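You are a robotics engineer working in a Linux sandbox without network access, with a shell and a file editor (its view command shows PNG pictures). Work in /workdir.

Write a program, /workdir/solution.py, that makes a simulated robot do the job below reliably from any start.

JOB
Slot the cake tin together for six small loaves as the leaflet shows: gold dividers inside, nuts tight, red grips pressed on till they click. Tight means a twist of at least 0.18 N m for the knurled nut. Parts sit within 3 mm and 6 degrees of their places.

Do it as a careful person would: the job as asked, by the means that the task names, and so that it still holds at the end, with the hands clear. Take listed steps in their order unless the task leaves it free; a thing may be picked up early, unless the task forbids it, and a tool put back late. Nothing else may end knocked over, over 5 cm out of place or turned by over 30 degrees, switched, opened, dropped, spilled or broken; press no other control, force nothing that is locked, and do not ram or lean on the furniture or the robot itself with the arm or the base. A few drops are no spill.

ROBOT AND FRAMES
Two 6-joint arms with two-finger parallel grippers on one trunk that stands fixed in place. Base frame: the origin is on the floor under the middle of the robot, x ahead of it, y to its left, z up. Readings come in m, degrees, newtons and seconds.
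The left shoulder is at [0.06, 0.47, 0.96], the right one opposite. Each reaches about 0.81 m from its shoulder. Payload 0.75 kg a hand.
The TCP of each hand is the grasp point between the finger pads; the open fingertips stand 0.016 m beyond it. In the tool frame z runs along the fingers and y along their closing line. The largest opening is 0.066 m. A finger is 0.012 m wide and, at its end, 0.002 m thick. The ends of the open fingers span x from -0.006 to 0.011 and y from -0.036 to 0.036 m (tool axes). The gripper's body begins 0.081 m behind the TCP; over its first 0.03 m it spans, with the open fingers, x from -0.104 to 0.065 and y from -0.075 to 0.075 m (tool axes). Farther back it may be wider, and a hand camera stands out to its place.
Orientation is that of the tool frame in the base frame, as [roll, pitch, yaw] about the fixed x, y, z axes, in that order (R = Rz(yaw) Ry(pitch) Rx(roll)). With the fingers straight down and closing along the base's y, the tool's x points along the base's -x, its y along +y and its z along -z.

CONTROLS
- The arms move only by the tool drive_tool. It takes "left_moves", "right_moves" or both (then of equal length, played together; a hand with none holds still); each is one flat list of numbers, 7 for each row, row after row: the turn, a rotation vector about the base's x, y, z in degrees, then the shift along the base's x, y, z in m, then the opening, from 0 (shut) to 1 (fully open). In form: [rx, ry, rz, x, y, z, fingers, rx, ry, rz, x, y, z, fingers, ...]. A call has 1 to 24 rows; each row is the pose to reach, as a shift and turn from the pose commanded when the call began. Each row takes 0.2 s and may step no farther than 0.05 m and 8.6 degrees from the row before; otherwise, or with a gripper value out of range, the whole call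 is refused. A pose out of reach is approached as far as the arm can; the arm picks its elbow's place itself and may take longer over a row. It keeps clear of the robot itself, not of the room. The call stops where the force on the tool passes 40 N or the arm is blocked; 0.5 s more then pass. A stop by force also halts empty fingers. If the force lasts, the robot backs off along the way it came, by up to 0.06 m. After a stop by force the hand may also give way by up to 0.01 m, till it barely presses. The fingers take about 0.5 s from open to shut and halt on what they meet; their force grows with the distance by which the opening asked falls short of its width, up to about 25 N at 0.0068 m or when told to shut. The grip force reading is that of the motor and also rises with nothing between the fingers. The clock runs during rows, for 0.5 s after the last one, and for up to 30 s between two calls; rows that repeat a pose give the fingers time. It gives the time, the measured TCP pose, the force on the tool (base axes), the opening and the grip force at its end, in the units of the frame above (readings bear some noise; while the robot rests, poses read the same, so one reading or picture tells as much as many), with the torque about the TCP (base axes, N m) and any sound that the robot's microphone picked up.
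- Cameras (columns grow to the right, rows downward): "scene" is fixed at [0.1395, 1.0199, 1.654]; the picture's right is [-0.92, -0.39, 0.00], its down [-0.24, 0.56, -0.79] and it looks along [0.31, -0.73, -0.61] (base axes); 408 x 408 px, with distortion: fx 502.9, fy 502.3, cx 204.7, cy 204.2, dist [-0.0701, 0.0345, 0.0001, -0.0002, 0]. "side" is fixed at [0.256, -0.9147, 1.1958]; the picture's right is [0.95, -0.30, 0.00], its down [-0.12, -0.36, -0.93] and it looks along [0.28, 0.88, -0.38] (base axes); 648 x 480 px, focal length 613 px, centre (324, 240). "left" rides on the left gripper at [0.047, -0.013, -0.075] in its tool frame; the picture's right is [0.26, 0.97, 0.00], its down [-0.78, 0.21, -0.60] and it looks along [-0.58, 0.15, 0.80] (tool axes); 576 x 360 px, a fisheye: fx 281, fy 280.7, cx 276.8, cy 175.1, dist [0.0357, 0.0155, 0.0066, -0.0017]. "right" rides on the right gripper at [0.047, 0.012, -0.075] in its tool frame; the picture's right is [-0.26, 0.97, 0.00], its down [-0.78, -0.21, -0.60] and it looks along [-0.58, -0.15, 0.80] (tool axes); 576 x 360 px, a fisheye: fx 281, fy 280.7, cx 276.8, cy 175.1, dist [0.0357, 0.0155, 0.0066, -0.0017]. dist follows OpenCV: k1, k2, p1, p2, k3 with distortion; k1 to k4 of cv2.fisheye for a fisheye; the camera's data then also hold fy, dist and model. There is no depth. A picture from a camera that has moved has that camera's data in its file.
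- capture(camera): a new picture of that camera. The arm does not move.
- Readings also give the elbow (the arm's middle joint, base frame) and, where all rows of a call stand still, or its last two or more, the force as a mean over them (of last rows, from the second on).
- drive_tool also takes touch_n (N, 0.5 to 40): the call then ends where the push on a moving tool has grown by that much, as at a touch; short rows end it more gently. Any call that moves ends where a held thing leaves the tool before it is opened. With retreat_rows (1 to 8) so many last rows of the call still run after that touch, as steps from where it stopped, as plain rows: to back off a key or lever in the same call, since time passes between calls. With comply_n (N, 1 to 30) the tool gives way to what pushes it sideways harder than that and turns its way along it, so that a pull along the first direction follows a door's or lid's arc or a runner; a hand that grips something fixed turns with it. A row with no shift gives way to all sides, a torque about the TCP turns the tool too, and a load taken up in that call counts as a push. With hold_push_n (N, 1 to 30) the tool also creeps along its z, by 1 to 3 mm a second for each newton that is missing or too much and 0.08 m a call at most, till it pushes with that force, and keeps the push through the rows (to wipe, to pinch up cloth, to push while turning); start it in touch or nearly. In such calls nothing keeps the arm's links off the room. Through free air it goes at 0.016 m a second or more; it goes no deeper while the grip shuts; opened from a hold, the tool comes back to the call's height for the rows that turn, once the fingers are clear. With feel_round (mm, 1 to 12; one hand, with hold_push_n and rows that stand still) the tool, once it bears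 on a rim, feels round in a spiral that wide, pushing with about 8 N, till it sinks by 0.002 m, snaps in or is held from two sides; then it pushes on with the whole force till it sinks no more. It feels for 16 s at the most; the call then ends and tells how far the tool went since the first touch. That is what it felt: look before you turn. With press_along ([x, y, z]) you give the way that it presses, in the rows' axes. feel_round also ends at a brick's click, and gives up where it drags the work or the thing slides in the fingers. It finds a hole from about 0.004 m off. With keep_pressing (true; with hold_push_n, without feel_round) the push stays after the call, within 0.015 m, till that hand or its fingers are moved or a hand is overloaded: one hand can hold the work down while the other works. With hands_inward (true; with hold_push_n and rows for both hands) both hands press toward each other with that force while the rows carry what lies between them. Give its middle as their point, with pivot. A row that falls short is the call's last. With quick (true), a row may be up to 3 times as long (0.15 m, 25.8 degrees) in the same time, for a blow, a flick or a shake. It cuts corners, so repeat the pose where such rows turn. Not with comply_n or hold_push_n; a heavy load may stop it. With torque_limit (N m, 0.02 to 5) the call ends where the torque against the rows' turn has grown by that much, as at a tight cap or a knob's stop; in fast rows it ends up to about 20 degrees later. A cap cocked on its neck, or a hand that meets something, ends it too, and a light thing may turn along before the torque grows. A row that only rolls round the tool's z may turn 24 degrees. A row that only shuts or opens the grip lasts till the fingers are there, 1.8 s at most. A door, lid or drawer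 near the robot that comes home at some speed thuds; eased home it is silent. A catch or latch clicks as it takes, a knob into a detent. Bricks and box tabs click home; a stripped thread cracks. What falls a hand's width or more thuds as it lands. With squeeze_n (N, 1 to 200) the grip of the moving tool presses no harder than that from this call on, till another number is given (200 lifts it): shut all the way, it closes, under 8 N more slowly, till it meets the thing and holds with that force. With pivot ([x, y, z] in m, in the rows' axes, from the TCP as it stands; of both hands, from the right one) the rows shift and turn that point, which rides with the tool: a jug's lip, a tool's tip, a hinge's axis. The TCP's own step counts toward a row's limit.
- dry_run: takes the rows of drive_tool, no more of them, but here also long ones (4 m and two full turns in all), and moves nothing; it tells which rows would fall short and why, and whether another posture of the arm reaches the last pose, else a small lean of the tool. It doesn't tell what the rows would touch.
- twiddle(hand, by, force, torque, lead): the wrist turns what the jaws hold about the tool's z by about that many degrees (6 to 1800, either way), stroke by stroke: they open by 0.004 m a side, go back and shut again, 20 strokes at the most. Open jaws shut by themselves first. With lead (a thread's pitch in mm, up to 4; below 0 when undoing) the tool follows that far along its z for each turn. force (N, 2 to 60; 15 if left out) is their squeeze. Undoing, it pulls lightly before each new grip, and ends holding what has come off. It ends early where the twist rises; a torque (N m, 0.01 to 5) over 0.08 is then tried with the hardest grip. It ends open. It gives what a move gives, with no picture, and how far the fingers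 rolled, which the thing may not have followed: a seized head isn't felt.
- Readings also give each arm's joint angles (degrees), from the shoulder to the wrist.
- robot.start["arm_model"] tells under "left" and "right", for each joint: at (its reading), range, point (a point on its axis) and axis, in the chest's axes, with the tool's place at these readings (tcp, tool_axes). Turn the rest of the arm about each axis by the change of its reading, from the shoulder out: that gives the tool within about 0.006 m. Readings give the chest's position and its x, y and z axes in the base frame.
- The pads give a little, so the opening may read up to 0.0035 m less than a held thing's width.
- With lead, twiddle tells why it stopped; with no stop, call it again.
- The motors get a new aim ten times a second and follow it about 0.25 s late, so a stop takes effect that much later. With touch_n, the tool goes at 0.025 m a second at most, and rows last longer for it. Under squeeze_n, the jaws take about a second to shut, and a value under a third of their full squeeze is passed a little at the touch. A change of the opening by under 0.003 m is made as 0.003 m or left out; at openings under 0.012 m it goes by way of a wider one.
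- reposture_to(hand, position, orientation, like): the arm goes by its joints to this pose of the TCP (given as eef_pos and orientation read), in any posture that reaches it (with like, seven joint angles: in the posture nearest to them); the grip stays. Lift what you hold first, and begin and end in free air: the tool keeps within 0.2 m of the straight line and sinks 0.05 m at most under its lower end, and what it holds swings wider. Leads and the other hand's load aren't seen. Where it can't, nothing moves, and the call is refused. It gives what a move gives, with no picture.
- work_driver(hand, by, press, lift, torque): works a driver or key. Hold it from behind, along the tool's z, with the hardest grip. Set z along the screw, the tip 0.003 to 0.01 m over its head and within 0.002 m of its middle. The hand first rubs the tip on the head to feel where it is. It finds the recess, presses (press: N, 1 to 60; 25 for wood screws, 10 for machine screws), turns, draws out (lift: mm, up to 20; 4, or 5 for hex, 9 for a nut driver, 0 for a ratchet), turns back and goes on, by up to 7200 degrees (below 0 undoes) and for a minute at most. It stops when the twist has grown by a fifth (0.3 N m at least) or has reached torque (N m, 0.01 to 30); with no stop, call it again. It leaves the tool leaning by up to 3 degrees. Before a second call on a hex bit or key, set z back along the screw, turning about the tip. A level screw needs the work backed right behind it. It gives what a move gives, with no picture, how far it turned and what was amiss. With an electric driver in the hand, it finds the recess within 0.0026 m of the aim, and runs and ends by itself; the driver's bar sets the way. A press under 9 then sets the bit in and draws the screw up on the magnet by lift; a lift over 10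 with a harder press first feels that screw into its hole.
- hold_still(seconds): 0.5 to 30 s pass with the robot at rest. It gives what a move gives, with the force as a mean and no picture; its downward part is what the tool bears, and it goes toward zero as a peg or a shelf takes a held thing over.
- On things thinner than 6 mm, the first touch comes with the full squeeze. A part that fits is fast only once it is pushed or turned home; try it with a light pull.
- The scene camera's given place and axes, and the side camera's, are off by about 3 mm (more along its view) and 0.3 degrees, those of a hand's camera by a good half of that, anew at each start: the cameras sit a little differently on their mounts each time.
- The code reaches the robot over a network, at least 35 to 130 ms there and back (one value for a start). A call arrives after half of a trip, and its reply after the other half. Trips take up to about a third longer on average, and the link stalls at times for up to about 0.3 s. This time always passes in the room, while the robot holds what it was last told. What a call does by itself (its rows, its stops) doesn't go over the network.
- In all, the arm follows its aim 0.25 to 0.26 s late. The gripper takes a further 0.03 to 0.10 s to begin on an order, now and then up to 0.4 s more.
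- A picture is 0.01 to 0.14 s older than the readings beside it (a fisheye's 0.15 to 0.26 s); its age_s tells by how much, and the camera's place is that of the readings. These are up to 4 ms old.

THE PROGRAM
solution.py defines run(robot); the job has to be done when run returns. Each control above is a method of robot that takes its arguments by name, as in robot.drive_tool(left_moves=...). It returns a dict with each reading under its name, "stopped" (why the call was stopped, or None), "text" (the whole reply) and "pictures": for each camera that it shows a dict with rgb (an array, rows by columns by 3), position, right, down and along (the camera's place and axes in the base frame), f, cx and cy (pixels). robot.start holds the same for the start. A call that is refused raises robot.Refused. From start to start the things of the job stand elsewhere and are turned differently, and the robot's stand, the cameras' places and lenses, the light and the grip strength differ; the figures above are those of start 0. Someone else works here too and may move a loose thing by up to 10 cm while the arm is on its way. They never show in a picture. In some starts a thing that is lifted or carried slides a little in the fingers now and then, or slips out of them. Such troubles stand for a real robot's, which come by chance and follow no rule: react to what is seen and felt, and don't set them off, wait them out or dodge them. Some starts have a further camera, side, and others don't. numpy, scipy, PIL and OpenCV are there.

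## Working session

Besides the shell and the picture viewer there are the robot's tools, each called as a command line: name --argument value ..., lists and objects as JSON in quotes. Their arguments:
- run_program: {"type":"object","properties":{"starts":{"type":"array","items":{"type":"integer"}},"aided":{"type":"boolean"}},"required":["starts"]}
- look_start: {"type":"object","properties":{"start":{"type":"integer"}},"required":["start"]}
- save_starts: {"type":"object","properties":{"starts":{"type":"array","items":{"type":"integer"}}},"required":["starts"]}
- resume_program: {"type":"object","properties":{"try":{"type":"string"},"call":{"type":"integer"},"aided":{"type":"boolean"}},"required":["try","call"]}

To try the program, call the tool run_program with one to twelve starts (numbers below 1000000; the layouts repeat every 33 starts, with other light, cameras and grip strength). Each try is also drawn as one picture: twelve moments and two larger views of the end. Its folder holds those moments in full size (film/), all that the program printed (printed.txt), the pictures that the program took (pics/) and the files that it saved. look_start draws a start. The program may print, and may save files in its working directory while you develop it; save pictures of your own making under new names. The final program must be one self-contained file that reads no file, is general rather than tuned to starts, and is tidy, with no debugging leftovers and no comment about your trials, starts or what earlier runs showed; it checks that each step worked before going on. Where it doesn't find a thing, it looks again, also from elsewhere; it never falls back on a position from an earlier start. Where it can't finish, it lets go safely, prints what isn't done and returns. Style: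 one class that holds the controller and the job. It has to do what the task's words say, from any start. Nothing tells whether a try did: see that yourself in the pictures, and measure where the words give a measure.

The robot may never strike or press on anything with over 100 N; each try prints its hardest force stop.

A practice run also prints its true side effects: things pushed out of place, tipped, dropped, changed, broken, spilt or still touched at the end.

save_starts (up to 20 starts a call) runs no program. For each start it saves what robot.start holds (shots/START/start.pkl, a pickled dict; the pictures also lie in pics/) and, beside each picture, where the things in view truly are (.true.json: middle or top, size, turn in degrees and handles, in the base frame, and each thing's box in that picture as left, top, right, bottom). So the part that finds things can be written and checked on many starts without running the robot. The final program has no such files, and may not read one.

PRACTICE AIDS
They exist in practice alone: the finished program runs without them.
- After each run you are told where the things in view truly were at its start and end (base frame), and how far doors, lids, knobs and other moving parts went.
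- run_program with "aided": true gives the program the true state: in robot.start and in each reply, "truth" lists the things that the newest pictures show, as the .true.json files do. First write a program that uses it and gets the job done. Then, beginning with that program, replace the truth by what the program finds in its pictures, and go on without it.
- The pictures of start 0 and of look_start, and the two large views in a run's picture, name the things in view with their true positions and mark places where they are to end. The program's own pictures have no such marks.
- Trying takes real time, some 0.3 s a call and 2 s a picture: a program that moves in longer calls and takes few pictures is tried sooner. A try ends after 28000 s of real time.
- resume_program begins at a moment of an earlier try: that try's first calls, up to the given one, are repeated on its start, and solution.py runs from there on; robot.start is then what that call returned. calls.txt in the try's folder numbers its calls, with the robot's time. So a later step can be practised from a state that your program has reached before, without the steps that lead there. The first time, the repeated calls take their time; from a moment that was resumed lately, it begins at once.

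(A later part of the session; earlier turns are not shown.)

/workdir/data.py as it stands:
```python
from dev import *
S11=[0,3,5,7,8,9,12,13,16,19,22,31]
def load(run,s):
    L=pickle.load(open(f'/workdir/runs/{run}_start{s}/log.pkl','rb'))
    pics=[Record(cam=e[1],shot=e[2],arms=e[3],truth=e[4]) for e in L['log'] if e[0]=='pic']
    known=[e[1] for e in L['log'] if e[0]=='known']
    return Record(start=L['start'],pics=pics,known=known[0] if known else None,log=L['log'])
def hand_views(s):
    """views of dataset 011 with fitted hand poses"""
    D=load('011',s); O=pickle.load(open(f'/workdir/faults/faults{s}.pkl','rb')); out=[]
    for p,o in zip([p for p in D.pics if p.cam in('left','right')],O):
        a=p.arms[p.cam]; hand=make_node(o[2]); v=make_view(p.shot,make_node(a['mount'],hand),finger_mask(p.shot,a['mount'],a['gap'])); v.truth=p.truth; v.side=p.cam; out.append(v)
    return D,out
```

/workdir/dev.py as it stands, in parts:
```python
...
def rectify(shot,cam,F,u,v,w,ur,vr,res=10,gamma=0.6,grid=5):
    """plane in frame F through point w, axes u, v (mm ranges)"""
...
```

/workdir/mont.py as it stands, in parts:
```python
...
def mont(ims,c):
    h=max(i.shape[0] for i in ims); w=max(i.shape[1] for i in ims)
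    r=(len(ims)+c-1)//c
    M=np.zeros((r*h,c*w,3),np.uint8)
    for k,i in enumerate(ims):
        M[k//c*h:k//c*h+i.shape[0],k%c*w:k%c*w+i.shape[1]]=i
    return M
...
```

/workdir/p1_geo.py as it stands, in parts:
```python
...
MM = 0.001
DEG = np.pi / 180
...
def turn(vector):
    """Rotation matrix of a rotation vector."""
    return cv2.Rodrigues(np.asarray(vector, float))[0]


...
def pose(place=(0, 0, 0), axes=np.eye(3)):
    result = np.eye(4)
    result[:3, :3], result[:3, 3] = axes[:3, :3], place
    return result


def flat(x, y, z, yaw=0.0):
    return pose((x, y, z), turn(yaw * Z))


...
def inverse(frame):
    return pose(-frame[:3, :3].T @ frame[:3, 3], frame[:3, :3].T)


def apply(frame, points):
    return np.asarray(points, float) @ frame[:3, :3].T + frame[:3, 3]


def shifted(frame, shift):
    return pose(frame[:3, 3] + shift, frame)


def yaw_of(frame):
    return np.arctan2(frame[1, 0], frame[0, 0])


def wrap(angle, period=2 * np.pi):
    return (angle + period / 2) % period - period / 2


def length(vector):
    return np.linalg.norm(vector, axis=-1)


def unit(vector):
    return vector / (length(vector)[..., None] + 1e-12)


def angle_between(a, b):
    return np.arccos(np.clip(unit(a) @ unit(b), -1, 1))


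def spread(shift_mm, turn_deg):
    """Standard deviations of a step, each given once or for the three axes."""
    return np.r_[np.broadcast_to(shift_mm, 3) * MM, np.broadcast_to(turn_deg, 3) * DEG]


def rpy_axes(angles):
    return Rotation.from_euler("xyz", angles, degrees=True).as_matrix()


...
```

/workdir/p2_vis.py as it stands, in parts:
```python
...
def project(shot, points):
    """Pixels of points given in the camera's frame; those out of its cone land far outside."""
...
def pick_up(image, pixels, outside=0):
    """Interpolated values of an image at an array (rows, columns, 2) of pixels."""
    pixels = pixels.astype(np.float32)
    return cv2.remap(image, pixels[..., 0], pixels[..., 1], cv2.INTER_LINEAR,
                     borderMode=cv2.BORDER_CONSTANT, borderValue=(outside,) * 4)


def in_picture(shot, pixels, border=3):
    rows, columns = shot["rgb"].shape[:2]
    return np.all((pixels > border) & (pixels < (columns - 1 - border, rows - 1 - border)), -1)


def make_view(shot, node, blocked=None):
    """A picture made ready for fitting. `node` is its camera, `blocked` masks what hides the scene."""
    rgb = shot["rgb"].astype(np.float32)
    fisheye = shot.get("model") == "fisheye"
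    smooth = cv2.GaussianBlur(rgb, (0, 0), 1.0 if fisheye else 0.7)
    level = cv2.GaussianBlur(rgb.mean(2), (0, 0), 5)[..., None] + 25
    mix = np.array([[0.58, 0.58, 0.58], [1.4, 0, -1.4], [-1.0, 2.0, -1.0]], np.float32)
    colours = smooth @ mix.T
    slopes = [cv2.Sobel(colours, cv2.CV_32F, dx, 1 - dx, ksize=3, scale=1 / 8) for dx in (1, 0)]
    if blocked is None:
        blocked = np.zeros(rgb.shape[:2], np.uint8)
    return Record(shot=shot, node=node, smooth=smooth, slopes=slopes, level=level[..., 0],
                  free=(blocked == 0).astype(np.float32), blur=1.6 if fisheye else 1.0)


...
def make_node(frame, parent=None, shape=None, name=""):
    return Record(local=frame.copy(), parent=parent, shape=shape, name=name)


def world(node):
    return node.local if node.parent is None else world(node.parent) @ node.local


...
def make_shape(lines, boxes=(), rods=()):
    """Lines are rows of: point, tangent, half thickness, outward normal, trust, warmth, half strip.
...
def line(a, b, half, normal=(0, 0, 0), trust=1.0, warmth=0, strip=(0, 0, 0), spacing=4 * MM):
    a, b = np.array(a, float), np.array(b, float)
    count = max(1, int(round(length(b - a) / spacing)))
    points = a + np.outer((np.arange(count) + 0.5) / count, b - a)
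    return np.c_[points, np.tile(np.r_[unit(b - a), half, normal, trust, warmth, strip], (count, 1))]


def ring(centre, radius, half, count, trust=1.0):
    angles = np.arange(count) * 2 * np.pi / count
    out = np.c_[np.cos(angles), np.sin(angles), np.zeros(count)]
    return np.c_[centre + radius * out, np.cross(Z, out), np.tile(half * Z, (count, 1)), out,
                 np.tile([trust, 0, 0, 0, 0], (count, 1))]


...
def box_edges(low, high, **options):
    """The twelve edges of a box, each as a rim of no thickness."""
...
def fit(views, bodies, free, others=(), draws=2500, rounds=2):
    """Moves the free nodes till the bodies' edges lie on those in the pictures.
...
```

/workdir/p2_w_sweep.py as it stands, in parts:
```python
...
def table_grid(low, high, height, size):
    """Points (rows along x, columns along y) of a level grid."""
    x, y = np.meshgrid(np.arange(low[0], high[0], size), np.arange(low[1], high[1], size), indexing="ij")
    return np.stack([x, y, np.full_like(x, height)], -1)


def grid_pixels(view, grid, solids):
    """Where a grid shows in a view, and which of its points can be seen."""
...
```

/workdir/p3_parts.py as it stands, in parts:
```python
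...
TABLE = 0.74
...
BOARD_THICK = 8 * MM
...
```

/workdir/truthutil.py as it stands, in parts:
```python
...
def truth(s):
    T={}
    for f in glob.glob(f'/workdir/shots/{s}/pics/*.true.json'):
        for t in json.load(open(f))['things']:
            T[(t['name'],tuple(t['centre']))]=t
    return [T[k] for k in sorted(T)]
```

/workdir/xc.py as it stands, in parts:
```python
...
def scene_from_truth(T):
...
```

View /workdir/v/a.png

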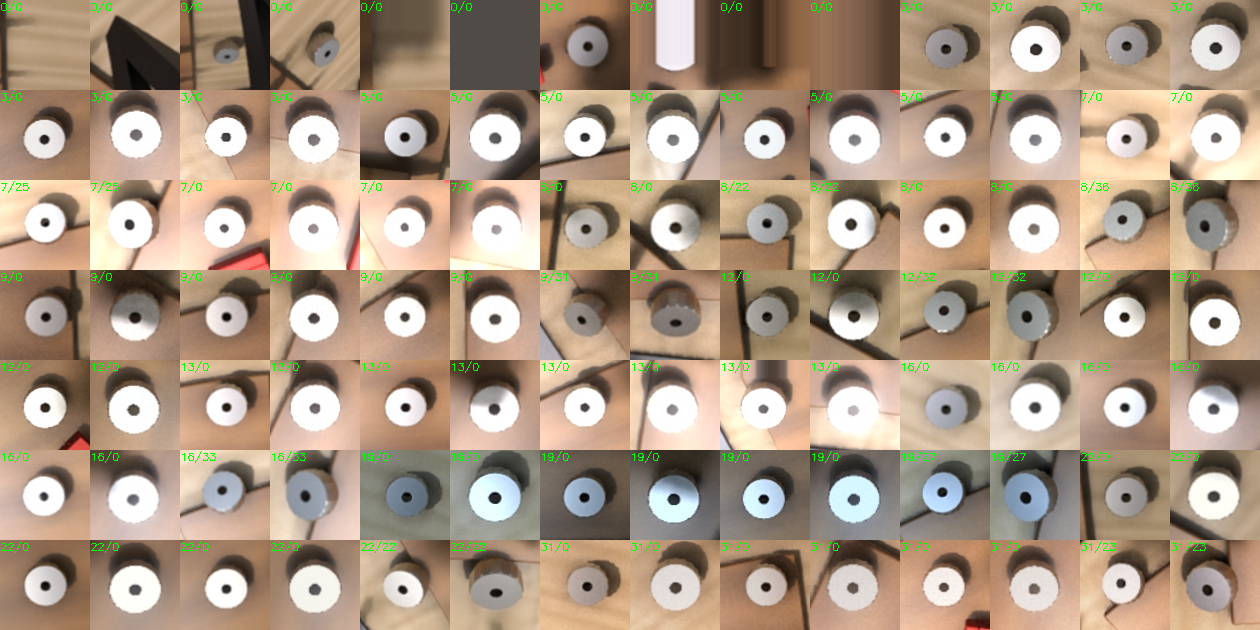

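View /workdir/v/b.png

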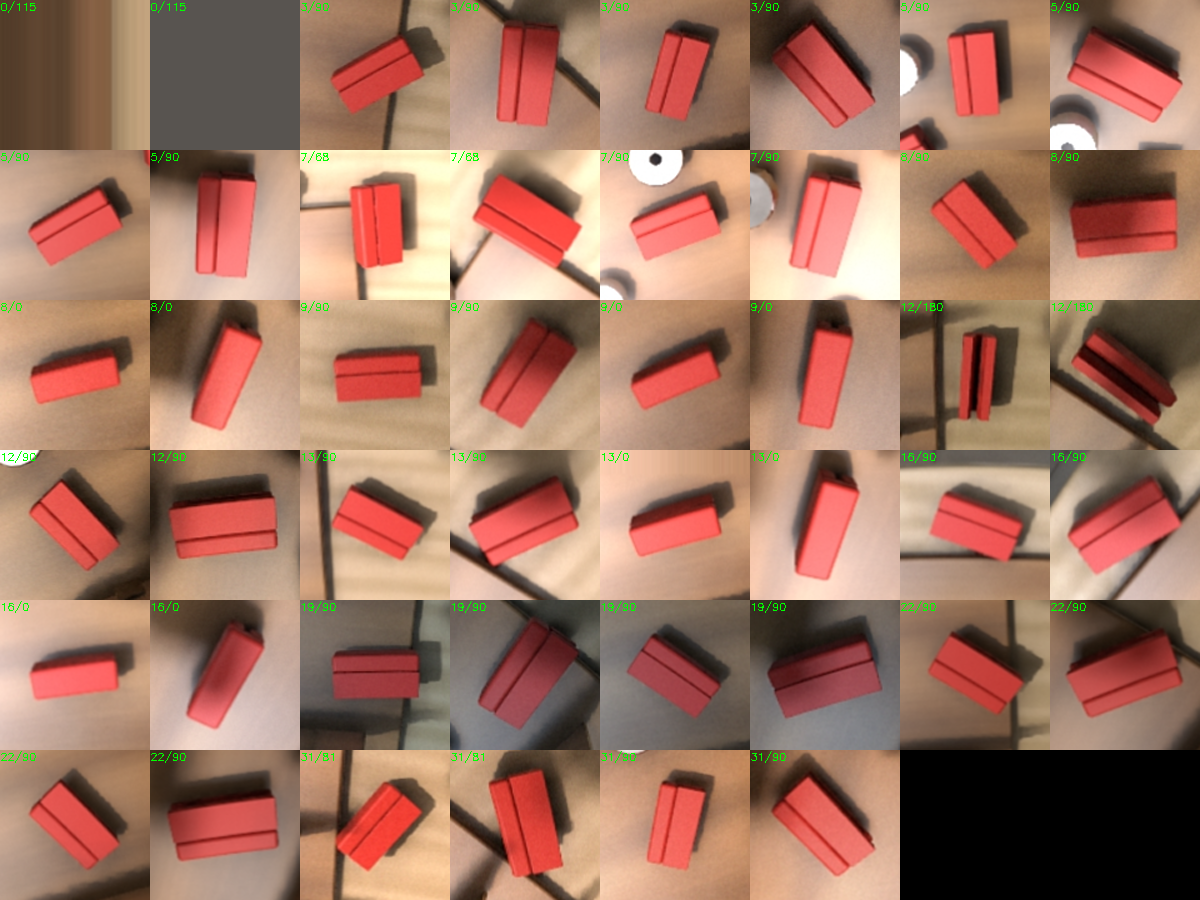

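```bash
cd /workdir && cat > t7.py <<'E'
from data import *
ims=[]
for s,k in ((12,0),(12,None),(3,None),(13,None),(9,None),(22,None)):
    D,V=hand_views(s)
    items=sorted([t for t in D.known if t['name'] in('knurled nut','tin grip')],key=lambda t:-t['centre'][1])
    gs=[i for i,t in enumerate(items) if 'grip' in t['name']]
    i=gs[0] if k==0 else gs[1]
    t=items[i]; print(s,t)
    for v in V[5+2*i:7+2*i]:
        F=flat(*t['centre'][:2],t['foot_top_z'][1],t['yaw']*DEG)
        ims.append(rectify(v.shot,world(v.node),F,X,Y,(0,0,0),(-30,30),(-20,20),res=6,gamma=0.9))
cv2.imwrite('v/a.png',mont(ims,4))
E
python t7.py
```

```text
12 {'name': 'tin grip', 'centre': [0.535, 0.387, 0.751], 'size': [0.044, 0.016, 0.023], 'yaw': 177.0, 'tilt': 180, 'foot_top_z': [0.74, 0.763]}
12 {'name': 'tin grip', 'centre': [0.464, 0.159, 0.756], 'size': [0.044, 0.016, 0.023], 'yaw': 16.0, 'tilt': 90, 'foot_top_z': [0.748, 0.764]}
3 {'name': 'tin grip', 'centre': [0.454, 0.206, 0.756], 'size': [0.044, 0.016, 0.023], 'yaw': -32.0, 'tilt': 90, 'foot_top_z': [0.748, 0.764]}
13 {'name': 'tin grip', 'centre': [0.543, 0.125, 0.759], 'size': [0.044, 0.016, 0.023], 'yaw': -90.0, 'tilt': 0, 'foot_top_z': [0.748, 0.771]}
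9 {'name': 'tin grip', 'centre': [0.443, 0.175, 0.759], 'size': [0.044, 0.016, 0.023], 'yaw': -90.0, 'tilt': 0, 'foot_top_z': [0.748, 0.771]}
22 {'name': 'tin grip', 'centre': [0.513, 0.146, 0.756], 'size': [0.044, 0.016, 0.023], 'yaw': 25.0, 'tilt': 90, 'foot_top_z': [0.748, 0.764]}
```

View /workdir/v/a.png

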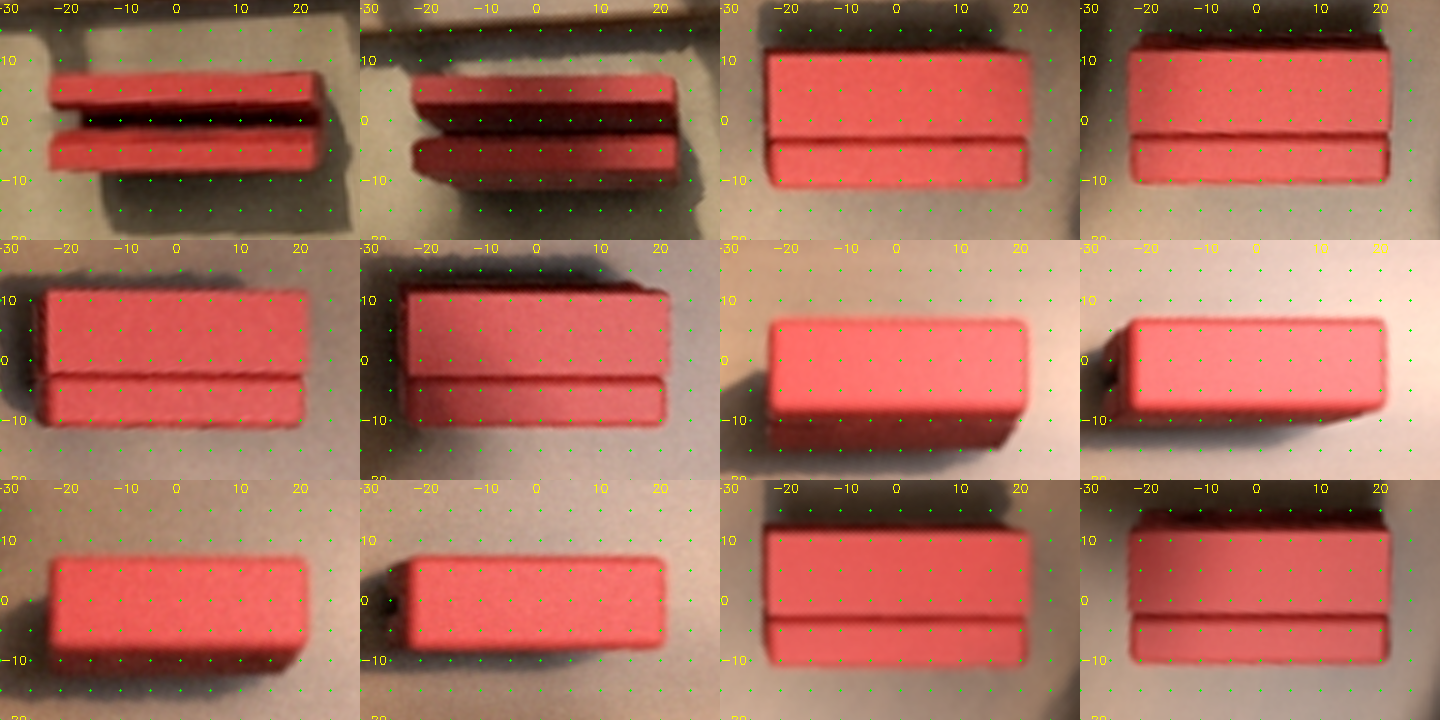

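```bash
cd /workdir && cat > p3_q_loose.py <<'E'


# ---------------------------------------------------------- nuts and grips

NUT_RADIUS, NUT_HALF, NUT_HOLE = 13.4 * MM, 7.5 * MM, 2.9 * MM
GRIP_HALF, GRIP_ROOT = MM * np.array([22, 8, 11.5]), 2.7 * MM
SEARCH_LOW, SEARCH_HIGH = (0.2, -0.3), (0.75, 0.72)


def nut_shape():
    """A nut around its middle, with the face that shows towards z."""
    rim, hole = ring(NUT_HALF * Z, NUT_RADIUS, 0, 28), ring(NUT_HALF * Z, NUT_HOLE, 0, 10, trust=0.7)
    rim[:, 13] = 1
    core = np.array([0.7 * NUT_RADIUS, 0.7 * NUT_RADIUS, NUT_HALF])
    return make_shape([rim, hole], [(-core, core)])


def grip_shape():
    """A grip around its middle, along x, with its slot open towards -z."""
    x, y, z = GRIP_HALF
    lines = box_edges(-GRIP_HALF + 0.2 * MM, GRIP_HALF - 0.2 * MM, spacing=2.5 * MM)
    boxes = [((-x, -y, GRIP_ROOT), (x, y, z))]
    for side in (-1, 1):
        lines.append(line((-x, side * y, GRIP_ROOT), (x, side * y, GRIP_ROOT), np.zeros(3), trust=1.5,
                          strip=0.6 * MM * Z, spacing=2.5 * MM))
        lines.append(line((-x, side * 2.7 * MM, -z), (x, side * 2.7 * MM, -z), np.zeros(3), spacing=2.5 * MM))
        boxes.append(np.sort([(-x, side * MM, -z), (x, side * y, GRIP_ROOT)], 0))
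    return make_shape(lines, boxes)


NUT, GRIP = nut_shape(), grip_shape()


def circle(radius, count=12):
    angles = np.arange(count) * 2 * np.pi / count
    return radius * np.c_[np.cos(angles), np.sin(angles)]


def spot_nuts(view, solids, low=SEARCH_LOW, high=SEARCH_HIGH):
    """Places where a view shows a dark hole in a grey disc, the likeliest first."""
    grid = table_grid(low, high, TABLE + 0.019, MM)
    pixels, seen = grid_pixels(view, grid, solids)
    logs = np.log(pick_up(view.smooth, pixels, 255) + 10)
    light, cool = cv2.GaussianBlur(logs.mean(2), (0, 0), 0.8), logs[..., 2] - logs[..., 0]
    around = np.zeros((17, 17), np.uint8)
    around[tuple(np.round(circle(7.5, 24) + 8).astype(int).T)] = 1
    hole = np.where(seen, cv2.erode(light, around) - light, 0)
    spots = np.argwhere((hole > 0.04) & (hole == cv2.dilate(hole, np.ones((11, 11), np.uint8))))
    if not len(spots):
        return []
    inner, outer = (pick_up(cool, spots[:, None, ::-1] + circle(radius)) for radius in (8, 20))
    merit = np.sqrt(hole[tuple(spots.T)]) * (np.percentile(inner, 20, 1) - np.percentile(outer, 60, 1))
    return [grid[tuple(spots[i])] for i in np.argsort(-merit)[:8] if merit[i] > 0.004]


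def redness(view):
    """How surely each pixel shows red plastic, from 0 to 1."""
    logs = np.log(view.smooth + 8)
    red = logs[..., 0] - 2 * logs[..., 1] + logs[..., 2]
    return np.clip((red - np.median(red) - 0.17) / 0.16, 0, 1) * (logs[..., 0] - logs[..., 1] > 0.3)


def spot_grips(view, solids, low=SEARCH_LOW, high=SEARCH_HIGH):
    """Level poses of the red patches in a view that are as large as a grip, along their length."""
    grid = table_grid(low, high, TABLE + 0.017, 2 * MM)
    pixels, seen = grid_pixels(view, grid, solids)
    count, labels = cv2.connectedComponents(((pick_up(redness(view), pixels) > 0.5) & seen).astype(np.uint8))
    found = []
    for label in np.flatnonzero(np.bincount(labels.ravel())[1:] * 4 > 300) + 1:
        points = grid[labels == label].astype(np.float32)
        middle, size, angle = cv2.minAreaRect(points[:, :2] / MM)
        if max(size) < 110:
            found.append(flat(*np.multiply(middle, MM), points[0, 2], (angle + 90 * (size[1] > size[0])) * DEG))
    return found


def red_overlap(view, grip, solids):
    """The pixels around a grip's outline that the picture's red agrees with, and those that it doesn't."""
    camera = world(view.node)
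    corners = apply(world(grip), box_corners(-GRIP_HALF, GRIP_HALF))
    pixels = project(view.shot, apply(inverse(camera), corners))
    if not in_picture(view.shot, pixels, -40).all():
        return 0.0, 0.0
    drawn = np.zeros(view.free.shape, np.uint8)
    cv2.fillConvexPoly(drawn, cv2.convexHull(np.round(pixels * 16).astype(np.int32)), 255, cv2.LINE_AA, 4)
    near = (cv2.dilate(drawn, np.ones((15, 15), np.uint8)) > 0) * view.free
    drawn, red = drawn / 255, redness(view)
    return np.sum(near * np.minimum(drawn, red)), np.sum(near * np.abs(drawn - red))
E
python - <<'E'
s=open('/workdir/p1_geo.py').read()
if 'def box_corners' not in s:
    s=s.replace('''def rpy_axes(''','''def box_corners(low, high):
    return np.array([(x, y, z) for x in (low[0], high[0]) for y in (low[1], high[1]) for z in (low[2], high[2])])


def rpy_axes(''')
    open('/workdir/p1_geo.py','w').write(s)
E
cat > t8.py <<'E'
from data import *
for s in S11:
    D,V=hand_views(s); plate,small,large,walls=scene_from_truth(truth(s)); bodies=[plate,small,large]+walls
    solids=[(world(b),b.shape.boxes) for b in walls]
    out=[]
    for v in V[:5]+V[5::3]:
        t0=time.time()
        nuts=np.array([t['centre'] for t in D.known if 'nut' in t['name']]); grips=np.array([t['centre'] for t in D.known if 'grip' in t['name']])
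        o=''
        for p in spot_nuts(v,solids):
            n=make_node(pose(p-NUT_HALF*Z),shape=NUT)
            r=fit([v],[n],[(n,spread((4,4,4),(12,12,0)))],walls,draws=600)
            d=length(nuts[:,:2]-n.local[:2,3]).min()/MM
            o+=' %s%.0f:%d'%('' if d<12 else '!',d,r.total*100)
        for g in spot_grips(v,solids):
            d=length(grips[:,:2]-g[:2,3]).min()/MM; o+=' %sG%.0f'%('' if d<15 else '!',d)
        out.append(o)
    print(s,' |'.join(out),'%.2fs'%(time.time()-t0))
E
python t8.py
```

```text
0  3:97 4:78 !14:40 !14:46 G3 !G15 !G376 !G385 | 3:81 G4 | 2:93 3:89 5:42 4:68 !326:20 G2 G11 | 2:84 !333:22 | 3:85 4:94 !16:43 G3 !G379 | 2:88 4:94 !168:14 G11 !G394 | 5:76 6:94 7:93 !26:34 G2 G9 | 3:96 2:96 3:71 !298:24 G4 | 2:96 G2 0.48s
3  1:95 3:69 3:83 !153:21 G1 G8 !G309 !G308 | 3:83 3:87 !320:27 | 2:89 2:91 4:72 5:70 !371:17 G2 G2 | | 2:85 2:83 !170:17 G1 !G306 !G312 !G306 !G362 | 1:87 !171:14 !210:20 !153:25 !G301 !G312 !G307 !G365 | 0:92 G1 G1 | 2:98 3:75 4:95 !76:24 G1 G2 !G345 | 3:96 G1 0.47s
5  2:92 2:93 1:96 2:91 G1 G1 !G391 | 3:87 4:74 5:60 !15:7 G13 | 2:92 2:92 5:75 2:72 !127:17 !390:22 G0 G3 | | 4:95 2:92 !217:11 G0 G1 | 0:96 | 2:87 1:92 4:97 2:92 G0 G1 | 5:86 2:96 3:94 G2 G2 | 3:98 2:88 G1 0.47s
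7  4:80 2:79 G1 !G338 !G357 | 2:85 2:90 G1 | 2:92 2:96 0:62 3:70 G5 G1 | | 2:83 !186:18 !147:29 G2 !G342 !G360 !G407 | 1:91 !186:14 !G361 !G362 !G413 | 1:86 5:80 4:87 8:62 G3 G2 | 1:93 3:75 2:83 G1 | 2:90 3:62 G1 0.45s
8  2:94 3:69 5:75 G1 G3 | | 3:88 4:59 2:65 !393:25 G3 | 3:35 | 3:87 4:76 3:92 !101:27 !17:46 G1 G4 | 1:88 | 0:92 6:85 7:91 5:63 G1 G8 | 1:98 4:73 3:60 !60:25 G1 G3 | 0:86 G2 0.44s
9  2:92 1:91 2:97 2:44 G3 !G278 !G291 !G306 | 3:89 4:69 2:94 !G21 | 1:92 4:77 5:73 4:74 !171:19 G6 G3 | 1:90 G13 | 2:96 !238:12 G2 !G278 !G309 !G349 | !239:8 G3 !G302 !G321 !G325 | 3:97 1:77 !238:7 G7 !G315 | 4:89 1:72 G2 !G321 !G341 | 2:96 G3 0.44s
12  4:73 2:95 2:80 !160:15 !16:17 G2 !G180 !G173 !G166 | 3:87 3:82 7:66 1:45 !126:28 !244:37 | 2:90 1:92 3:74 2:63 G1 G11 | !127:24 | 2:93 !292:12 G4 !G177 !G171 !G226 | !293:14 G1 !G170 | 8:90 2:83 G1 | 1:96 2:97 G2 G5 | 3:96 G1 0.44s
13  2:95 3:95 !16:43 G5 | !182:31 | 1:91 4:77 2:94 G6 G3 | | 5:95 3:90 G6 | 1:96 G4 | 6:93 0:95 8:67 G3 G7 | 3:90 2:72 G1 | 2:90 4:79 G2 0.48s
16  2:95 1:96 5:73 3:69 G1 G2 | 4:80 2:44 G9 | 3:89 4:82 4:70 4:68 !268:28 G5 G4 | | 3:96 2:92 !16:41 G2 G4 | 1:89 11:40 !G22 !G422 | 3:67 3:89 !175:13 !150:17 G2 G9 | 2:71 1:95 4:79 G4 | 2:33 G2 0.48s
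19  3:96 2:97 4:94 !147:35 !14:40 G1 G2 | 3:59 !382:18 | 2:93 3:74 6:70 3:79 G2 | | 4:95 3:83 3:96 G1 G2 | 2:89 2:97 G12 | 2:97 !233:18 !344:28 !G19 G0 | 2:90 2:98 2:71 G2 G3 | 2:93 4:76 G1 0.47s
22  1:97 2:84 G1 !G260 !G261 | 3:91 4:84 4:73 !14:36 | 3:90 1:94 1:87 3:75 !60:25 !214:35 G1 G4 | 2:92 !G21 | 3:94 !325:17 G1 !G264 | 1:91 G1 | 3:98 G2 G0 | 3:86 2:98 !307:22 G2 G2 | 3:97 !235:12 G0 0.44s
31  1:92 2:94 3:65 1:82 G4 G3 !G195 !G248 !G280 | 3:86 4:74 G1 | 2:92 4:77 3:71 !243:10 G1 G4 !G207 | !379:29 | 2:95 1:83 3:70 !314:13 !106:15 G1 !G197 !G197 !G251 !G253 !G283 | 2:84 2:92 !352:5 !332:21 !G25 G3 !G222 !G214 !G230 !G292 !G281 | 5:95 G1 !G207 !G210 !G283 | 2:73 1:96 G0 G5 | 2:92 !233:24 G1 0.43s
```

```bash
cd /workdir && python - <<'E'
s=open('p3_q_loose.py').read()
s=s.replace('''    logs = np.log(view.smooth + 8)
    red = logs[..., 0] - 2 * logs[..., 1] + logs[..., 2]
    return np.clip((red - np.median(red) - 0.17) / 0.16, 0, 1) * (logs[..., 0] - logs[..., 1] > 0.3)
''','''    if view.red is None:
        logs = np.log(view.smooth + 8)
        red = logs[..., 0] - 2 * logs[..., 1] + logs[..., 2]
        view.red = np.clip((red - np.median(red) - 0.17) / 0.16, 0, 1) * (logs[..., 0] - logs[..., 1] > 0.3)
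    return view.red
''')
s=s.replace("def red_overlap(view, grip, solids):","def red_overlap(view, grip):")
s+='''

def fit_grip(views, spot, others):
    """The pose of a grip near a level spot, whichever way up it lies, and how well that explains the pictures."""
    results = []
    for roll in np.arange(4) * 90 * DEG:
        level = make_node(spot)
        grip = make_node(pose(axes=turn(roll * X)), level, GRIP)
        result = fit(views, [grip], [(level, spread((3, 3, 4), (10, 6, 6)))], others, draws=1200, rounds=3)
        agree, differ = np.sum([red_overlap(view, grip) for view in views], 0)
        results.append((result.total + 2 * (agree / (agree + differ + 1) - 0.8) - 0.01 * result.strain ** 2, world(grip)))
    results.sort(key=lambda result: -result[0])
    return results
'''
open('p3_q_loose.py','w').write(s)
s=open('p2_vis.py').read()
s=s.replace("free=(blocked == 0).astype(np.float32), blur=1.6 if fisheye else 1.0)","free=(blocked == 0).astype(np.float32), blur=1.6 if fisheye else 1.0, red=None)")
open('p2_vis.py','w').write(s)
E
cat > t9.py <<'E'
from data import *
for s in S11[1:]:
    D,V=hand_views(s); plate,small,large,walls=scene_from_truth(truth(s)); bodies=[plate,small,large]+walls
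    solids=[(world(b),b.shape.boxes) for b in walls]
    items=sorted([t for t in D.known if t['name'] in('knurled nut','tin grip')],key=lambda t:-t['centre'][1])
    for i,t in enumerate(items):
        if 'grip' not in t['name']: continue
        c=np.array(t['centre']); o='%2d t%3d'%(s,t['tilt'])
        for vs in ([V[2]],[V[5+2*i]],[V[6+2*i]],V[5+2*i:7+2*i]):
            sp=spot_grips(vs[0],solids,c[:2]-0.06,c[:2]+0.06)
            if not sp: o+=' | none'; continue
            g=min(sp,key=lambda g:length(g[:2,3]-c[:2])); t0=time.time()
            R=fit_grip(vs,g,walls); F=R[0][1]
            d=(F[:3,3]-c)/MM; yw=wrap(yaw_of(F)-t['yaw']*DEG,np.pi)/DEG; side=np.sign(F[:3,2]@turn(t['yaw']*DEG*Z)@-Y)
            o+=' | %.2f/%.2f d%4.1f z%4.1f y%3.0f t%4.0f'%(R[0][0],R[1][0],length(d[:2]),d[2],yw,side*angle_between(F[:3,2],Z)/DEG)
        print(o,'%.2f'%(time.time()-t0))
    f=[fit_grip([v],g,walls)[0][0] for v in V[:5] for g in spot_grips(v,solids) if min(length(np.array(t['centre'])[:2]-g[:2,3]) for t in items)>0.05]
    print('   false',np.round(f,2))
E
python t9.py
```

```text
 3 t 90 | 0.76/0.69 d 1.8 z-0.4 y  1 t  94 | 1.18/0.89 d 1.5 z 1.3 y  0 t  94 | 1.14/0.73 d 1.2 z 0.3 y  0 t  92 | 1.04/0.82 d 1.4 z-2.2 y -0 t  99 0.49
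 3 t 90 | 0.99/0.83 d 0.6 z 0.0 y  1 t  95 | 0.56/0.38 d 5.3 z 2.5 y -0 t  97 | 0.94/0.67 d 1.8 z-1.9 y  0 t  82 | 1.06/0.34 d 0.8 z 1.0 y -0 t  92 0.44
   false [-0.98 -0.87 -0.97 -1.09 -0.77 -0.76]
 5 t 90 | 0.91/0.78 d 0.9 z 0.1 y  0 t  96 | 1.11/0.70 d 2.0 z 2.4 y  0 t  91 | 0.89/0.88 d 0.4 z 0.3 y  0 t -90 | 0.97/0.55 d 0.6 z 0.3 y  0 t  91 0.45
 5 t 90 | 0.83/0.77 d 0.9 z-1.0 y -1 t  93 | 1.20/0.78 d 0.5 z-0.3 y -0 t  94 | 1.10/0.52 d 0.6 z 0.8 y -0 t  91 | 1.13/0.88 d 0.5 z 0.9 y -0 t  92 0.43
   false [-1.02]
 7 t 68 | 0.48/0.42 d 6.0 z10.2 y -1 t -11 | 1.01/0.67 d 1.3 z 0.3 y -1 t  75 | 0.99/0.62 d 3.3 z 2.6 y -2 t  76 | 0.99/0.62 d 2.0 z-1.5 y -0 t  79 0.44
 7 t 90 | 0.76/0.73 d 2.4 z 3.7 y  2 t  87 | 1.12/0.70 d 0.4 z 0.8 y -0 t  95 | 0.98/0.73 d 1.1 z 1.6 y -0 t  94 | 1.04/0.57 d 0.8 z 1.6 y -0 t  94 0.43
   false [-1.01 -0.83 -0.97 -0.8  -0.75]
 8 t 90 | 0.72/0.70 d 1.0 z-0.3 y  3 t -80 | 1.04/0.67 d 1.0 z 0.5 y  1 t  84 | 0.93/0.93 d 0.2 z-0.4 y  0 t -91 | 0.94/0.33 d 0.6 z-1.7 y  1 t  88 0.47
 8 t  0 | none | 0.92/0.71 d 0.3 z-1.4 y  0 t   1 | 1.04/0.76 d 0.4 z-1.0 y -0 t   3 | 0.92/0.49 d 0.4 z-1.4 y -0 t   1 0.47
   false []
 9 t 90 | 0.53/0.53 d 6.8 z 7.4 y -5 t -83 | 0.90/0.36 d 3.0 z 4.8 y  1 t  85 | 0.83/0.04 d 3.5 z 5.2 y  2 t  90 | 0.89/0.46 d 2.5 z 2.7 y  1 t  87 0.50
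 9 t  0 | 0.54/0.53 d 4.8 z-4.3 y  1 t  11 | 0.92/0.60 d 0.7 z-2.4 y  0 t  -1 | 1.07/0.84 d 0.1 z-0.9 y -0 t   1 | 0.91/0.73 d 0.3 z 0.1 y  0 t   2 0.36
   false [-1.   -1.02 -0.91 -1.06 -0.8  -0.78]
12 t180 | -0.16/-0.24 d12.3 z 1.7 y 61 t  89 | 0.96/0.65 d 1.8 z 5.5 y  1 t  -3 | 0.75/0.64 d 2.1 z-1.3 y  2 t  12 | 0.82/0.75 d 0.5 z 1.4 y  0 t   2 0.50
12 t 90 | 0.91/0.79 d 0.1 z 0.3 y  0 t  94 | 1.08/0.43 d 1.1 z-0.7 y  0 t  85 | 0.89/0.49 d 0.7 z-0.2 y  0 t  93 | 0.87/0.57 d 2.1 z-1.4 y  0 t  78 0.41
   false [-0.98 -1.03 -0.87 -0.93 -0.85 -0.64]
13 t 90 | 0.61/0.59 d 6.4 z 7.3 y  0 t  91 | 0.62/0.50 d 2.4 z 0.4 y  1 t 102 | 0.84/0.67 d 2.6 z 1.2 y  0 t -91 | 0.68/0.30 d 0.6 z-0.0 y  0 t  77 0.41
13 t  0 | 0.70/0.58 d 1.1 z-2.4 y  2 t  -3 | 0.91/0.79 d 0.4 z 0.0 y  0 t  -1 | 1.09/0.67 d 1.2 z-2.1 y -0 t   0 | 0.85/0.69 d 0.4 z 0.2 y  0 t  -1 0.38
   false []
16 t 90 | 0.67/0.60 d 5.7 z 7.3 y  3 t  84 | 1.08/0.36 d 1.2 z-1.6 y  0 t  89 | 1.10/0.78 d 1.3 z 2.6 y  0 t  91 | 0.93/0.50 d 1.1 z 2.1 y  0 t  90 0.51
16 t  0 | 0.52/0.47 d 1.9 z-2.3 y  0 t 107 | 0.90/0.76 d 0.2 z-0.7 y  0 t   1 | 0.83/0.57 d 2.7 z 4.6 y  1 t   6 | 0.69/0.51 d 1.1 z 1.9 y  1 t-177 0.49
   false []
19 t 90 | 0.67/0.57 d 0.7 z-0.3 y  0 t  92 | 0.84/0.75 d 3.5 z 5.2 y  1 t  83 | 1.05/0.83 d 2.4 z 2.9 y  0 t  94 | 1.01/0.78 d 0.8 z-1.7 y -1 t  96 0.48
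19 t 90 | none | 1.19/0.74 d 0.1 z-0.2 y  0 t  90 | 1.15/0.81 d 0.1 z-0.4 y -0 t  91 | 1.17/0.63 d 0.1 z-0.5 y  0 t  91 0.45
   false []
22 t 90 | 0.68/0.07 d 1.3 z-0.3 y  2 t  94 | 0.84/0.80 d 1.1 z 0.9 y  0 t  92 | 0.94/0.93 d 0.9 z-0.2 y -0 t -91 | 0.87/0.87 d 0.8 z-0.4 y -0 t -91 0.49
22 t 90 | 0.85/0.75 d 0.5 z-0.3 y -1 t  91 | 1.02/0.70 d 1.2 z-0.6 y  0 t  83 | 0.94/0.93 d 0.2 z 0.1 y  0 t  90 | 0.92/0.92 d 0.3 z-1.1 y -0 t  91 0.44
   false [-0.95 -1.14 -1.05]
31 t 81 | 0.64/0.60 d 4.4 z 7.3 y  7 t 143 | 1.13/0.84 d 1.2 z 2.2 y  0 t  85 | 1.07/0.70 d 2.8 z 2.9 y -0 t  89 | 1.08/0.80 d 1.6 z 0.6 y  0 t  89 0.45
31 t 90 | 0.99/0.79 d 0.4 z 0.6 y  0 t  94 | 1.02/0.68 d 1.0 z 2.3 y  0 t  95 | 0.87/0.83 d 2.5 z-2.9 y  0 t  80 | 0.95/0.36 d 0.4 z 0.1 y -0 t  91 0.45
   false [-0.83 -0.75 -0.96 -1.15 -0.73 -0.72 -1.02 -1.08 -0.45]
```

```bash
cd /workdir && python - <<'E'
s=open('p3_q_loose.py').read()
i=s.index('def red_overlap')
s=s[:i]+'''def red_overlap(view, grip):
    """The pixels around a grip's outline that the picture's red agrees with, and those that it doesn't."""
    pixels = project(view.shot, apply(inverse(world(view.node)) @ grip, box_corners(-GRIP_HALF, GRIP_HALF)))
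    if not in_picture(view.shot, pixels, -40).all():
        return 0.0, 0.0
    drawn = np.zeros(view.free.shape, np.uint8)
    cv2.fillConvexPoly(drawn, cv2.convexHull(np.round(pixels * 16).astype(np.int32)), 255, cv2.LINE_AA, 4)
    near = (cv2.dilate(drawn, np.ones((15, 15), np.uint8)) > 0) * view.free * (view.smooth[..., 0] > 0.4 * view.level)
    drawn, red = drawn / 255, redness(view)
    return np.sum(near * np.minimum(drawn, red)), np.sum(near * np.abs(drawn - red))


def dark_marks(view, grip):
    """How well the dark lines on a grip's faces agree with its groove and slot, from -1 to 1."""
    to_camera = inverse(world(view.node)) @ grip

    def darkness(middle, across, width):
        offsets = np.add.outer(np.linspace(-1, 1, 5) * MM, np.array([-1, 0, 1]) * width).ravel()
        points = middle + offsets[:, None, None] * across + np.linspace(-16, 16, 9)[:, None] * MM * X
        pixels = project(view.shot, apply(to_camera, points))
        seen = (pick_up(view.free, pixels) > 0.99).all(0)
        if seen.sum() < 3:
            return 0.0
        light = np.log(pick_up(view.smooth, pixels).sum(2) + 20)[:, seen].mean(1).reshape(-1, 3)
        return np.clip(np.max(light[:, ::2].min(1) - light[:, 1]) / (25 * width), 0, 1)

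    agreement = 0.0
    for normal in (Y, -Y, Z, -Z):
        face = normal * GRIP_HALF
        facing = np.clip(2 * unit(inverse(to_camera)[:3, 3] - face) @ normal - 0.6, 0, 1)
        if normal[1]:
            agreement += facing * (darkness(face + GRIP_ROOT * Z, Z, 2.5 * MM) - darkness(face - GRIP_ROOT * Z, Z, 2.5 * MM))
        else:
            agreement += facing * (0.5 - darkness(face, Y, 5 * MM)) * normal[2]
    return agreement


def fit_resting(views, shape, level, axes, rest, others, tilt):
    """Fits a loose part, as resting flat at the height that `rest` gives for its place unless it looks tilted."""
    node = make_node(level)
    part = make_node(pose(axes=axes), node, shape)
    loose = fit(views, [part], [(node, spread((3, 3, 4), tilt))], others, draws=1200, rounds=3)
    tilted, (x, y, z) = world(part), node.local[:3, 3]
    eye = world(views[-1].node)[:3, 3]
    for height in rest((x, y, z)):
        if abs(height - z) < 9 * MM:
            node.local = flat(*(eye + (tilted[:3, 3] - eye) * (height - eye[2]) / (z - eye[2])), yaw_of(node.local))
            lying = fit(views, [part], [(node, spread((2, 2, 0.6), (0.4, 0.4, tilt[2] / 2)))], others, draws=300)
            if lying.total > 0.9 * loose.total:
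                return Record(frame=world(part), merit=lying.total, flat=True)
    return Record(frame=tilted, merit=loose.total - 0.01 * loose.strain ** 2, flat=False)


def fit_nut(views, spot, supports, others):
    return fit_resting(views, NUT, pose(spot - NUT_HALF * Z), np.eye(3),
                       lambda place: np.add(supports(place), NUT_HALF), others, (15, 15, 0))


def fit_grip(views, spot, supports, others):
    """The pose of a grip near a level spot, whichever way up it lies."""
    results = []
    for quarter in range(4):
        half = GRIP_HALF[2 - quarter % 2]
        result = fit_resting(views, GRIP, shifted(spot, -4 * MM * Z), turn(quarter * 90 * DEG * X),
                             lambda place: np.add(supports(place), half), others, (10, 6, 6))
        agree, differ = np.sum([red_overlap(view, result.frame) for view in views], 0)
        result.merit += 2 * (agree / (agree + differ + 1) - 0.8)
        result.merit += 0.3 * np.mean([dark_marks(view, result.frame) for view in views])
        results.append(result)
    results.sort(key=lambda result: -result.merit)
    results[0].lead = results[0].merit - results[1].merit
    return results[0]
'''
open('p3_q_loose.py','w').write(s)
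E
cat > t9.py <<'E'
from data import *
for s in S11[1:]:
    D,V=hand_views(s); plate,small,large,walls=scene_from_truth(truth(s)); bodies=[plate,small,large]+walls
    solids=[(world(b),b.shape.boxes) for b in walls]
    def sup(p):
        out=np.max(np.abs(apply(inverse(small.local),p)[:2])-(0.135,0.16))
        return [TABLE+BOARD_THICK]*int(out<0.002)+[TABLE]*int(out>0.009)
    items=sorted([t for t in D.known if t['name'] in('knurled nut','tin grip')],key=lambda t:-t['centre'][1])
    for i,t in enumerate(items):
        c=np.array(t['centre']); o='%2d %s t%3d'%(s,t['name'][-3:],t['tilt'])
        for vs in ([V[2]],[V[5+2*i]],[V[6+2*i]],V[5+2*i:7+2*i]):
            t0=time.time()
            if 'grip' in t['name']:
                sp=spot_grips(vs[0],solids,c[:2]-0.06,c[:2]+0.06)
                if not sp: o+=' | none'+' '*28; continue
                r=fit_grip(vs,min(sp,key=lambda g:length(g[:2,3]-c[:2])),sup,walls); F=r.frame
                side=np.sign(F[:3,2]@turn(t['yaw']*DEG*Z)@-Y)
            else:
                sp=spot_nuts(vs[0],solids,c[:2]-0.04,c[:2]+0.04)
                if not sp: o+=' | none'+' '*28; continue
                r=fit_nut(vs,min(sp,key=lambda g:length(g[:2]-c[:2])),sup,walls); F=r.frame; r.lead=0; side=1
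            d=(F[:3,3]-c)/MM
            o+=' | %.2f/%.2f %s d%4.1f z%4.1f t%4.0f'%(r.merit,r.lead,'F' if r.flat else 'T',length(d[:2]),d[2],side*angle_between(F[:3,2],Z)/DEG)
        if 'grip' in t['name'] or t['tilt'] or 'T' in o: print(o,'%.2f'%(time.time()-t0))
E
python t9.py
```

```text
 3 rip t 90 | 0.81/0.07 F d 1.2 z-0.0 t  90 | 1.46/0.57 F d 1.5 z 0.4 t  90 | 1.43/0.51 F d 1.0 z 0.2 t  90 | 1.31/0.52 F d 0.7 z-1.2 t  90 0.57
 3 nut t  0 | 0.87/0.00 F d 1.0 z 0.5 t   0 | 0.98/0.00 T d 2.3 z-4.5 t   1 | 0.87/0.00 F d 2.7 z-0.1 t   0 | 0.56/0.00 T d 2.9 z-6.0 t   2 0.06
 3 rip t 90 | 1.06/0.14 F d 0.4 z-0.0 t  90 | 1.45/1.05 F d 0.6 z 0.1 t  90 | 1.26/0.55 T d 1.8 z-2.3 t  82 | 1.30/0.81 F d 0.5 z 0.6 t  90 0.74
 3 nut t  0 | 0.89/0.00 F d 0.5 z 0.5 t   0 | 0.95/0.00 T d 1.3 z-5.1 t   0 | 0.87/0.00 F d 0.8 z-0.0 t   0 | 0.73/0.00 T d 1.8 z 2.4 t   7 0.05
 5 rip t 90 | 1.04/0.17 T d 2.1 z-1.9 t  96 | 1.39/0.53 F d 1.3 z 0.3 t  90 | 1.20/0.32 F d 0.4 z 0.4 t  90 | 1.23/0.46 F d 0.7 z-0.0 t  90 0.78
 5 rip t 90 | 0.97/0.12 F d 0.3 z-0.0 t  90 | 1.46/0.58 F d 0.2 z 0.1 t  90 | 1.41/0.75 F d 0.5 z 0.2 t  90 | 1.42/0.86 F d 0.5 z 0.6 t  90 0.66
 7 rip t 68 | 0.68/0.07 T d 1.4 z 0.7 t -54 | 0.63/0.26 T d 6.9 z-6.2 t  90 | 1.31/0.41 T d 3.1 z 2.2 t  77 | 1.31/0.85 T d 2.0 z-1.6 t  79 0.73
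 7 nut t 25 | 0.62/0.00 T d 0.7 z-1.7 t  11 | 0.90/0.00 F d 2.3 z-4.4 t   0 | 0.87/0.00 T d 0.6 z-2.1 t  24 | 0.79/0.00 T d 1.2 z-1.6 t  24 0.03
 7 rip t 90 | 0.98/0.40 F d 0.2 z 0.1 t  90 | 1.42/0.55 F d 0.4 z 0.3 t  90 | 1.29/0.57 F d 0.8 z 0.4 t  90 | 1.33/0.60 F d 0.8 z 0.9 t  90 0.72
 7 nut t  0 | 0.94/0.00 F d 0.3 z 0.5 t   0 | 0.88/0.00 F d 0.3 z 0.6 t   0 | 0.69/0.00 F d 1.2 z 0.4 t   0 | 0.70/0.00 T d 1.6 z-2.7 t   6 0.04
 8 nut t 22 | 0.66/0.00 T d 1.7 z-0.6 t  11 | 0.91/0.00 F d 2.2 z-4.4 t   0 | 0.92/0.00 T d 0.5 z-0.6 t  20 | 0.77/0.00 T d 3.3 z 0.9 t   7 0.04
 8 rip t 90 | 0.78/0.18 F d 0.8 z-0.0 t  90 | 1.31/0.48 T d 1.0 z-0.0 t  84 | 1.23/0.42 F d 0.3 z 0.1 t  90 | 1.25/0.51 F d 0.3 z-0.8 t  90 0.77
 8 rip t  0 | none                             | 1.05/0.37 F d 0.2 z 0.1 t   0 | 1.16/0.62 T d 0.7 z-1.5 t   3 | 1.07/0.48 F d 0.1 z-0.4 t   0 0.67
 8 nut t 36 | 0.59/0.00 T d 3.8 z-2.1 t   5 | 0.80/0.00 T d 5.6 z-3.3 t  14 | 0.57/0.00 T d 1.7 z-3.7 t  31 | 0.51/0.00 T d 6.5 z-0.4 t  16 0.08
 9 rip t 90 | 0.65/0.14 F d 1.4 z-0.0 t  90 | 1.29/0.46 F d 1.4 z 0.2 t  90 | 1.34/0.79 F d 1.7 z 0.5 t  90 | 1.30/0.84 F d 1.6 z 0.5 t  90 0.76
 9 rip t  0 | 0.68/0.17 T d 1.8 z-5.3 t -10 | 1.03/0.34 F d 0.1 z-0.0 t   0 | 1.26/0.55 F d 0.3 z 0.2 t   0 | 1.08/0.49 F d 0.2 z 0.3 t   0 0.64
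 9 nut t 31 | 0.72/0.00 F d 4.0 z-5.5 t   0 | 0.40/0.00 T d 0.8 z-0.1 t  16 | 0.69/0.00 T d 0.7 z-5.8 t  30 | 0.70/0.00 T d 0.8 z-2.8 t  32 0.05
12 rip t180 | -0.12/0.09 F d 9.5 z-3.0 t  90 | 1.02/0.16 F d 0.3 z 0.7 t 180 | 0.96/0.18 F d 1.0 z 1.1 t 180 | 0.99/0.26 F d 0.7 z 0.7 t 180 0.73
12 nut t 32 | 0.63/0.00 T d 2.4 z-2.7 t  13 | 0.72/0.00 F d 2.9 z-5.5 t   0 | 0.74/0.00 T d 0.7 z 0.3 t  28 | 0.47/0.00 F d 2.7 z-5.5 t   0 0.06
12 rip t 90 | 1.18/0.67 F d 0.6 z 0.0 t  90 | 1.38/0.57 F d 0.7 z-0.5 t  90 | 1.19/0.38 F d 0.3 z-0.0 t  90 | 1.18/0.43 T d 2.1 z-1.7 t  78 0.46
13 rip t 90 | 0.76/0.23 F d 1.9 z 0.0 t  90 | 1.11/0.64 F d 1.6 z-0.0 t  90 | 1.19/0.34 F d 2.3 z 0.6 t  90 | 1.02/0.26 T d 0.7 z-0.5 t  77 0.73
13 rip t  0 | 0.78/0.27 F d 1.1 z 0.5 t  -0 | 1.06/0.20 F d 0.5 z 0.4 t   0 | 1.21/0.71 T d 1.6 z-2.6 t   1 | 1.00/0.43 F d 0.4 z 0.3 t  -0 0.71
16 rip t 90 | 0.73/0.13 F d 0.2 z-0.0 t  90 | 1.41/0.59 T d 1.3 z-2.1 t  90 | 1.41/0.65 F d 0.8 z 0.7 t  90 | 1.27/0.52 F d 0.8 z 0.7 t  90 0.73
16 rip t  0 | 0.63/0.10 T d 7.9 z-5.5 t  20 | 1.04/0.37 F d 0.1 z 0.3 t   0 | 1.09/0.61 F d 1.1 z 0.7 t  -0 | 0.96/0.38 F d 0.7 z 1.3 t   0 0.74
16 nut t 33 | 0.70/0.00 T d 3.5 z-2.0 t   5 | 0.74/0.00 T d 5.3 z-3.0 t  15 | 0.64/0.00 T d 1.5 z-3.3 t  30 | 0.50/0.00 T d 4.4 z-5.8 t  15 0.04
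19 rip t 90 | 0.67/0.11 F d 0.7 z-0.0 t  90 | 1.39/0.50 F d 1.1 z 0.4 t  90 | 1.34/0.71 F d 1.5 z 0.6 t  90 | 1.31/0.84 T d 0.8 z-1.9 t  96 0.67
19 rip t 90 | none                             | 1.49/0.60 F d 0.3 z 0.0 t  90 | 1.44/0.89 F d 0.0 z-0.2 t  90 | 1.47/0.72 F d 0.1 z-0.3 t  90 0.77
19 nut t 27 | 0.73/0.00 F d 2.7 z-4.5 t   0 | 0.87/0.00 F d 2.8 z-4.6 t   0 | 0.89/0.00 T d 1.8 z-2.9 t  27 | 0.64/0.00 T d 4.0 z-3.2 t  16 0.05
22 nut t  0 | 0.75/0.00 F d 0.8 z 0.5 t   0 | 0.90/0.00 T d 1.1 z-0.8 t   6 | 0.92/0.00 F d 1.7 z 0.1 t   0 | 0.76/0.00 F d 1.5 z 0.1 t   0 0.05
22 rip t 90 | 0.86/0.56 T d 2.3 z-2.0 t  92 | 1.23/0.36 T d 0.6 z-0.3 t  80 | 1.24/0.60 F d 1.1 z 0.3 t  90 | 1.21/0.61 F d 0.8 z-0.3 t  90 0.76
22 nut t  0 | 0.92/0.00 F d 0.0 z 0.5 t   0 | 0.91/0.00 F d 1.0 z 0.1 t   0 | 0.89/0.00 F d 0.3 z-0.1 t   0 | 0.81/0.00 T d 1.3 z 2.3 t   7 0.05
22 rip t 90 | 1.10/0.55 F d 0.4 z-0.0 t  90 | 1.33/0.46 T d 1.3 z-1.3 t  83 | 1.24/0.26 F d 0.2 z 0.0 t  90 | 1.26/0.41 F d 0.3 z-0.6 t  90 0.66
22 nut t 22 | 0.89/0.00 T d 1.2 z-3.0 t  17 | 0.91/0.00 T d 1.8 z-6.1 t  21 | 0.81/0.00 T d 1.1 z-5.0 t  22 | 0.81/0.00 T d 1.0 z-1.2 t  24 0.05
31 rip t 81 | 0.74/0.07 F d 5.3 z-4.0 t  90 | 1.26/0.78 F d 2.5 z-3.8 t  90 | 1.37/0.49 T d 2.6 z 2.5 t  89 | 1.32/0.74 F d 1.6 z-0.8 t  90 0.70
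31 rip t 90 | 1.12/0.43 F d 0.6 z-0.0 t  90 | 1.43/0.58 F d 0.4 z 0.2 t  90 | 1.17/0.61 T d 2.6 z-3.4 t  80 | 1.26/0.73 F d 0.4 z 0.0 t  90 0.72
31 nut t 23 | none                             | 0.80/0.00 F d 3.0 z-4.6 t   0 | 0.82/0.00 T d 1.8 z-3.4 t  22 | 0.81/0.00 T d 0.8 z 0.4 t  25 0.06
```

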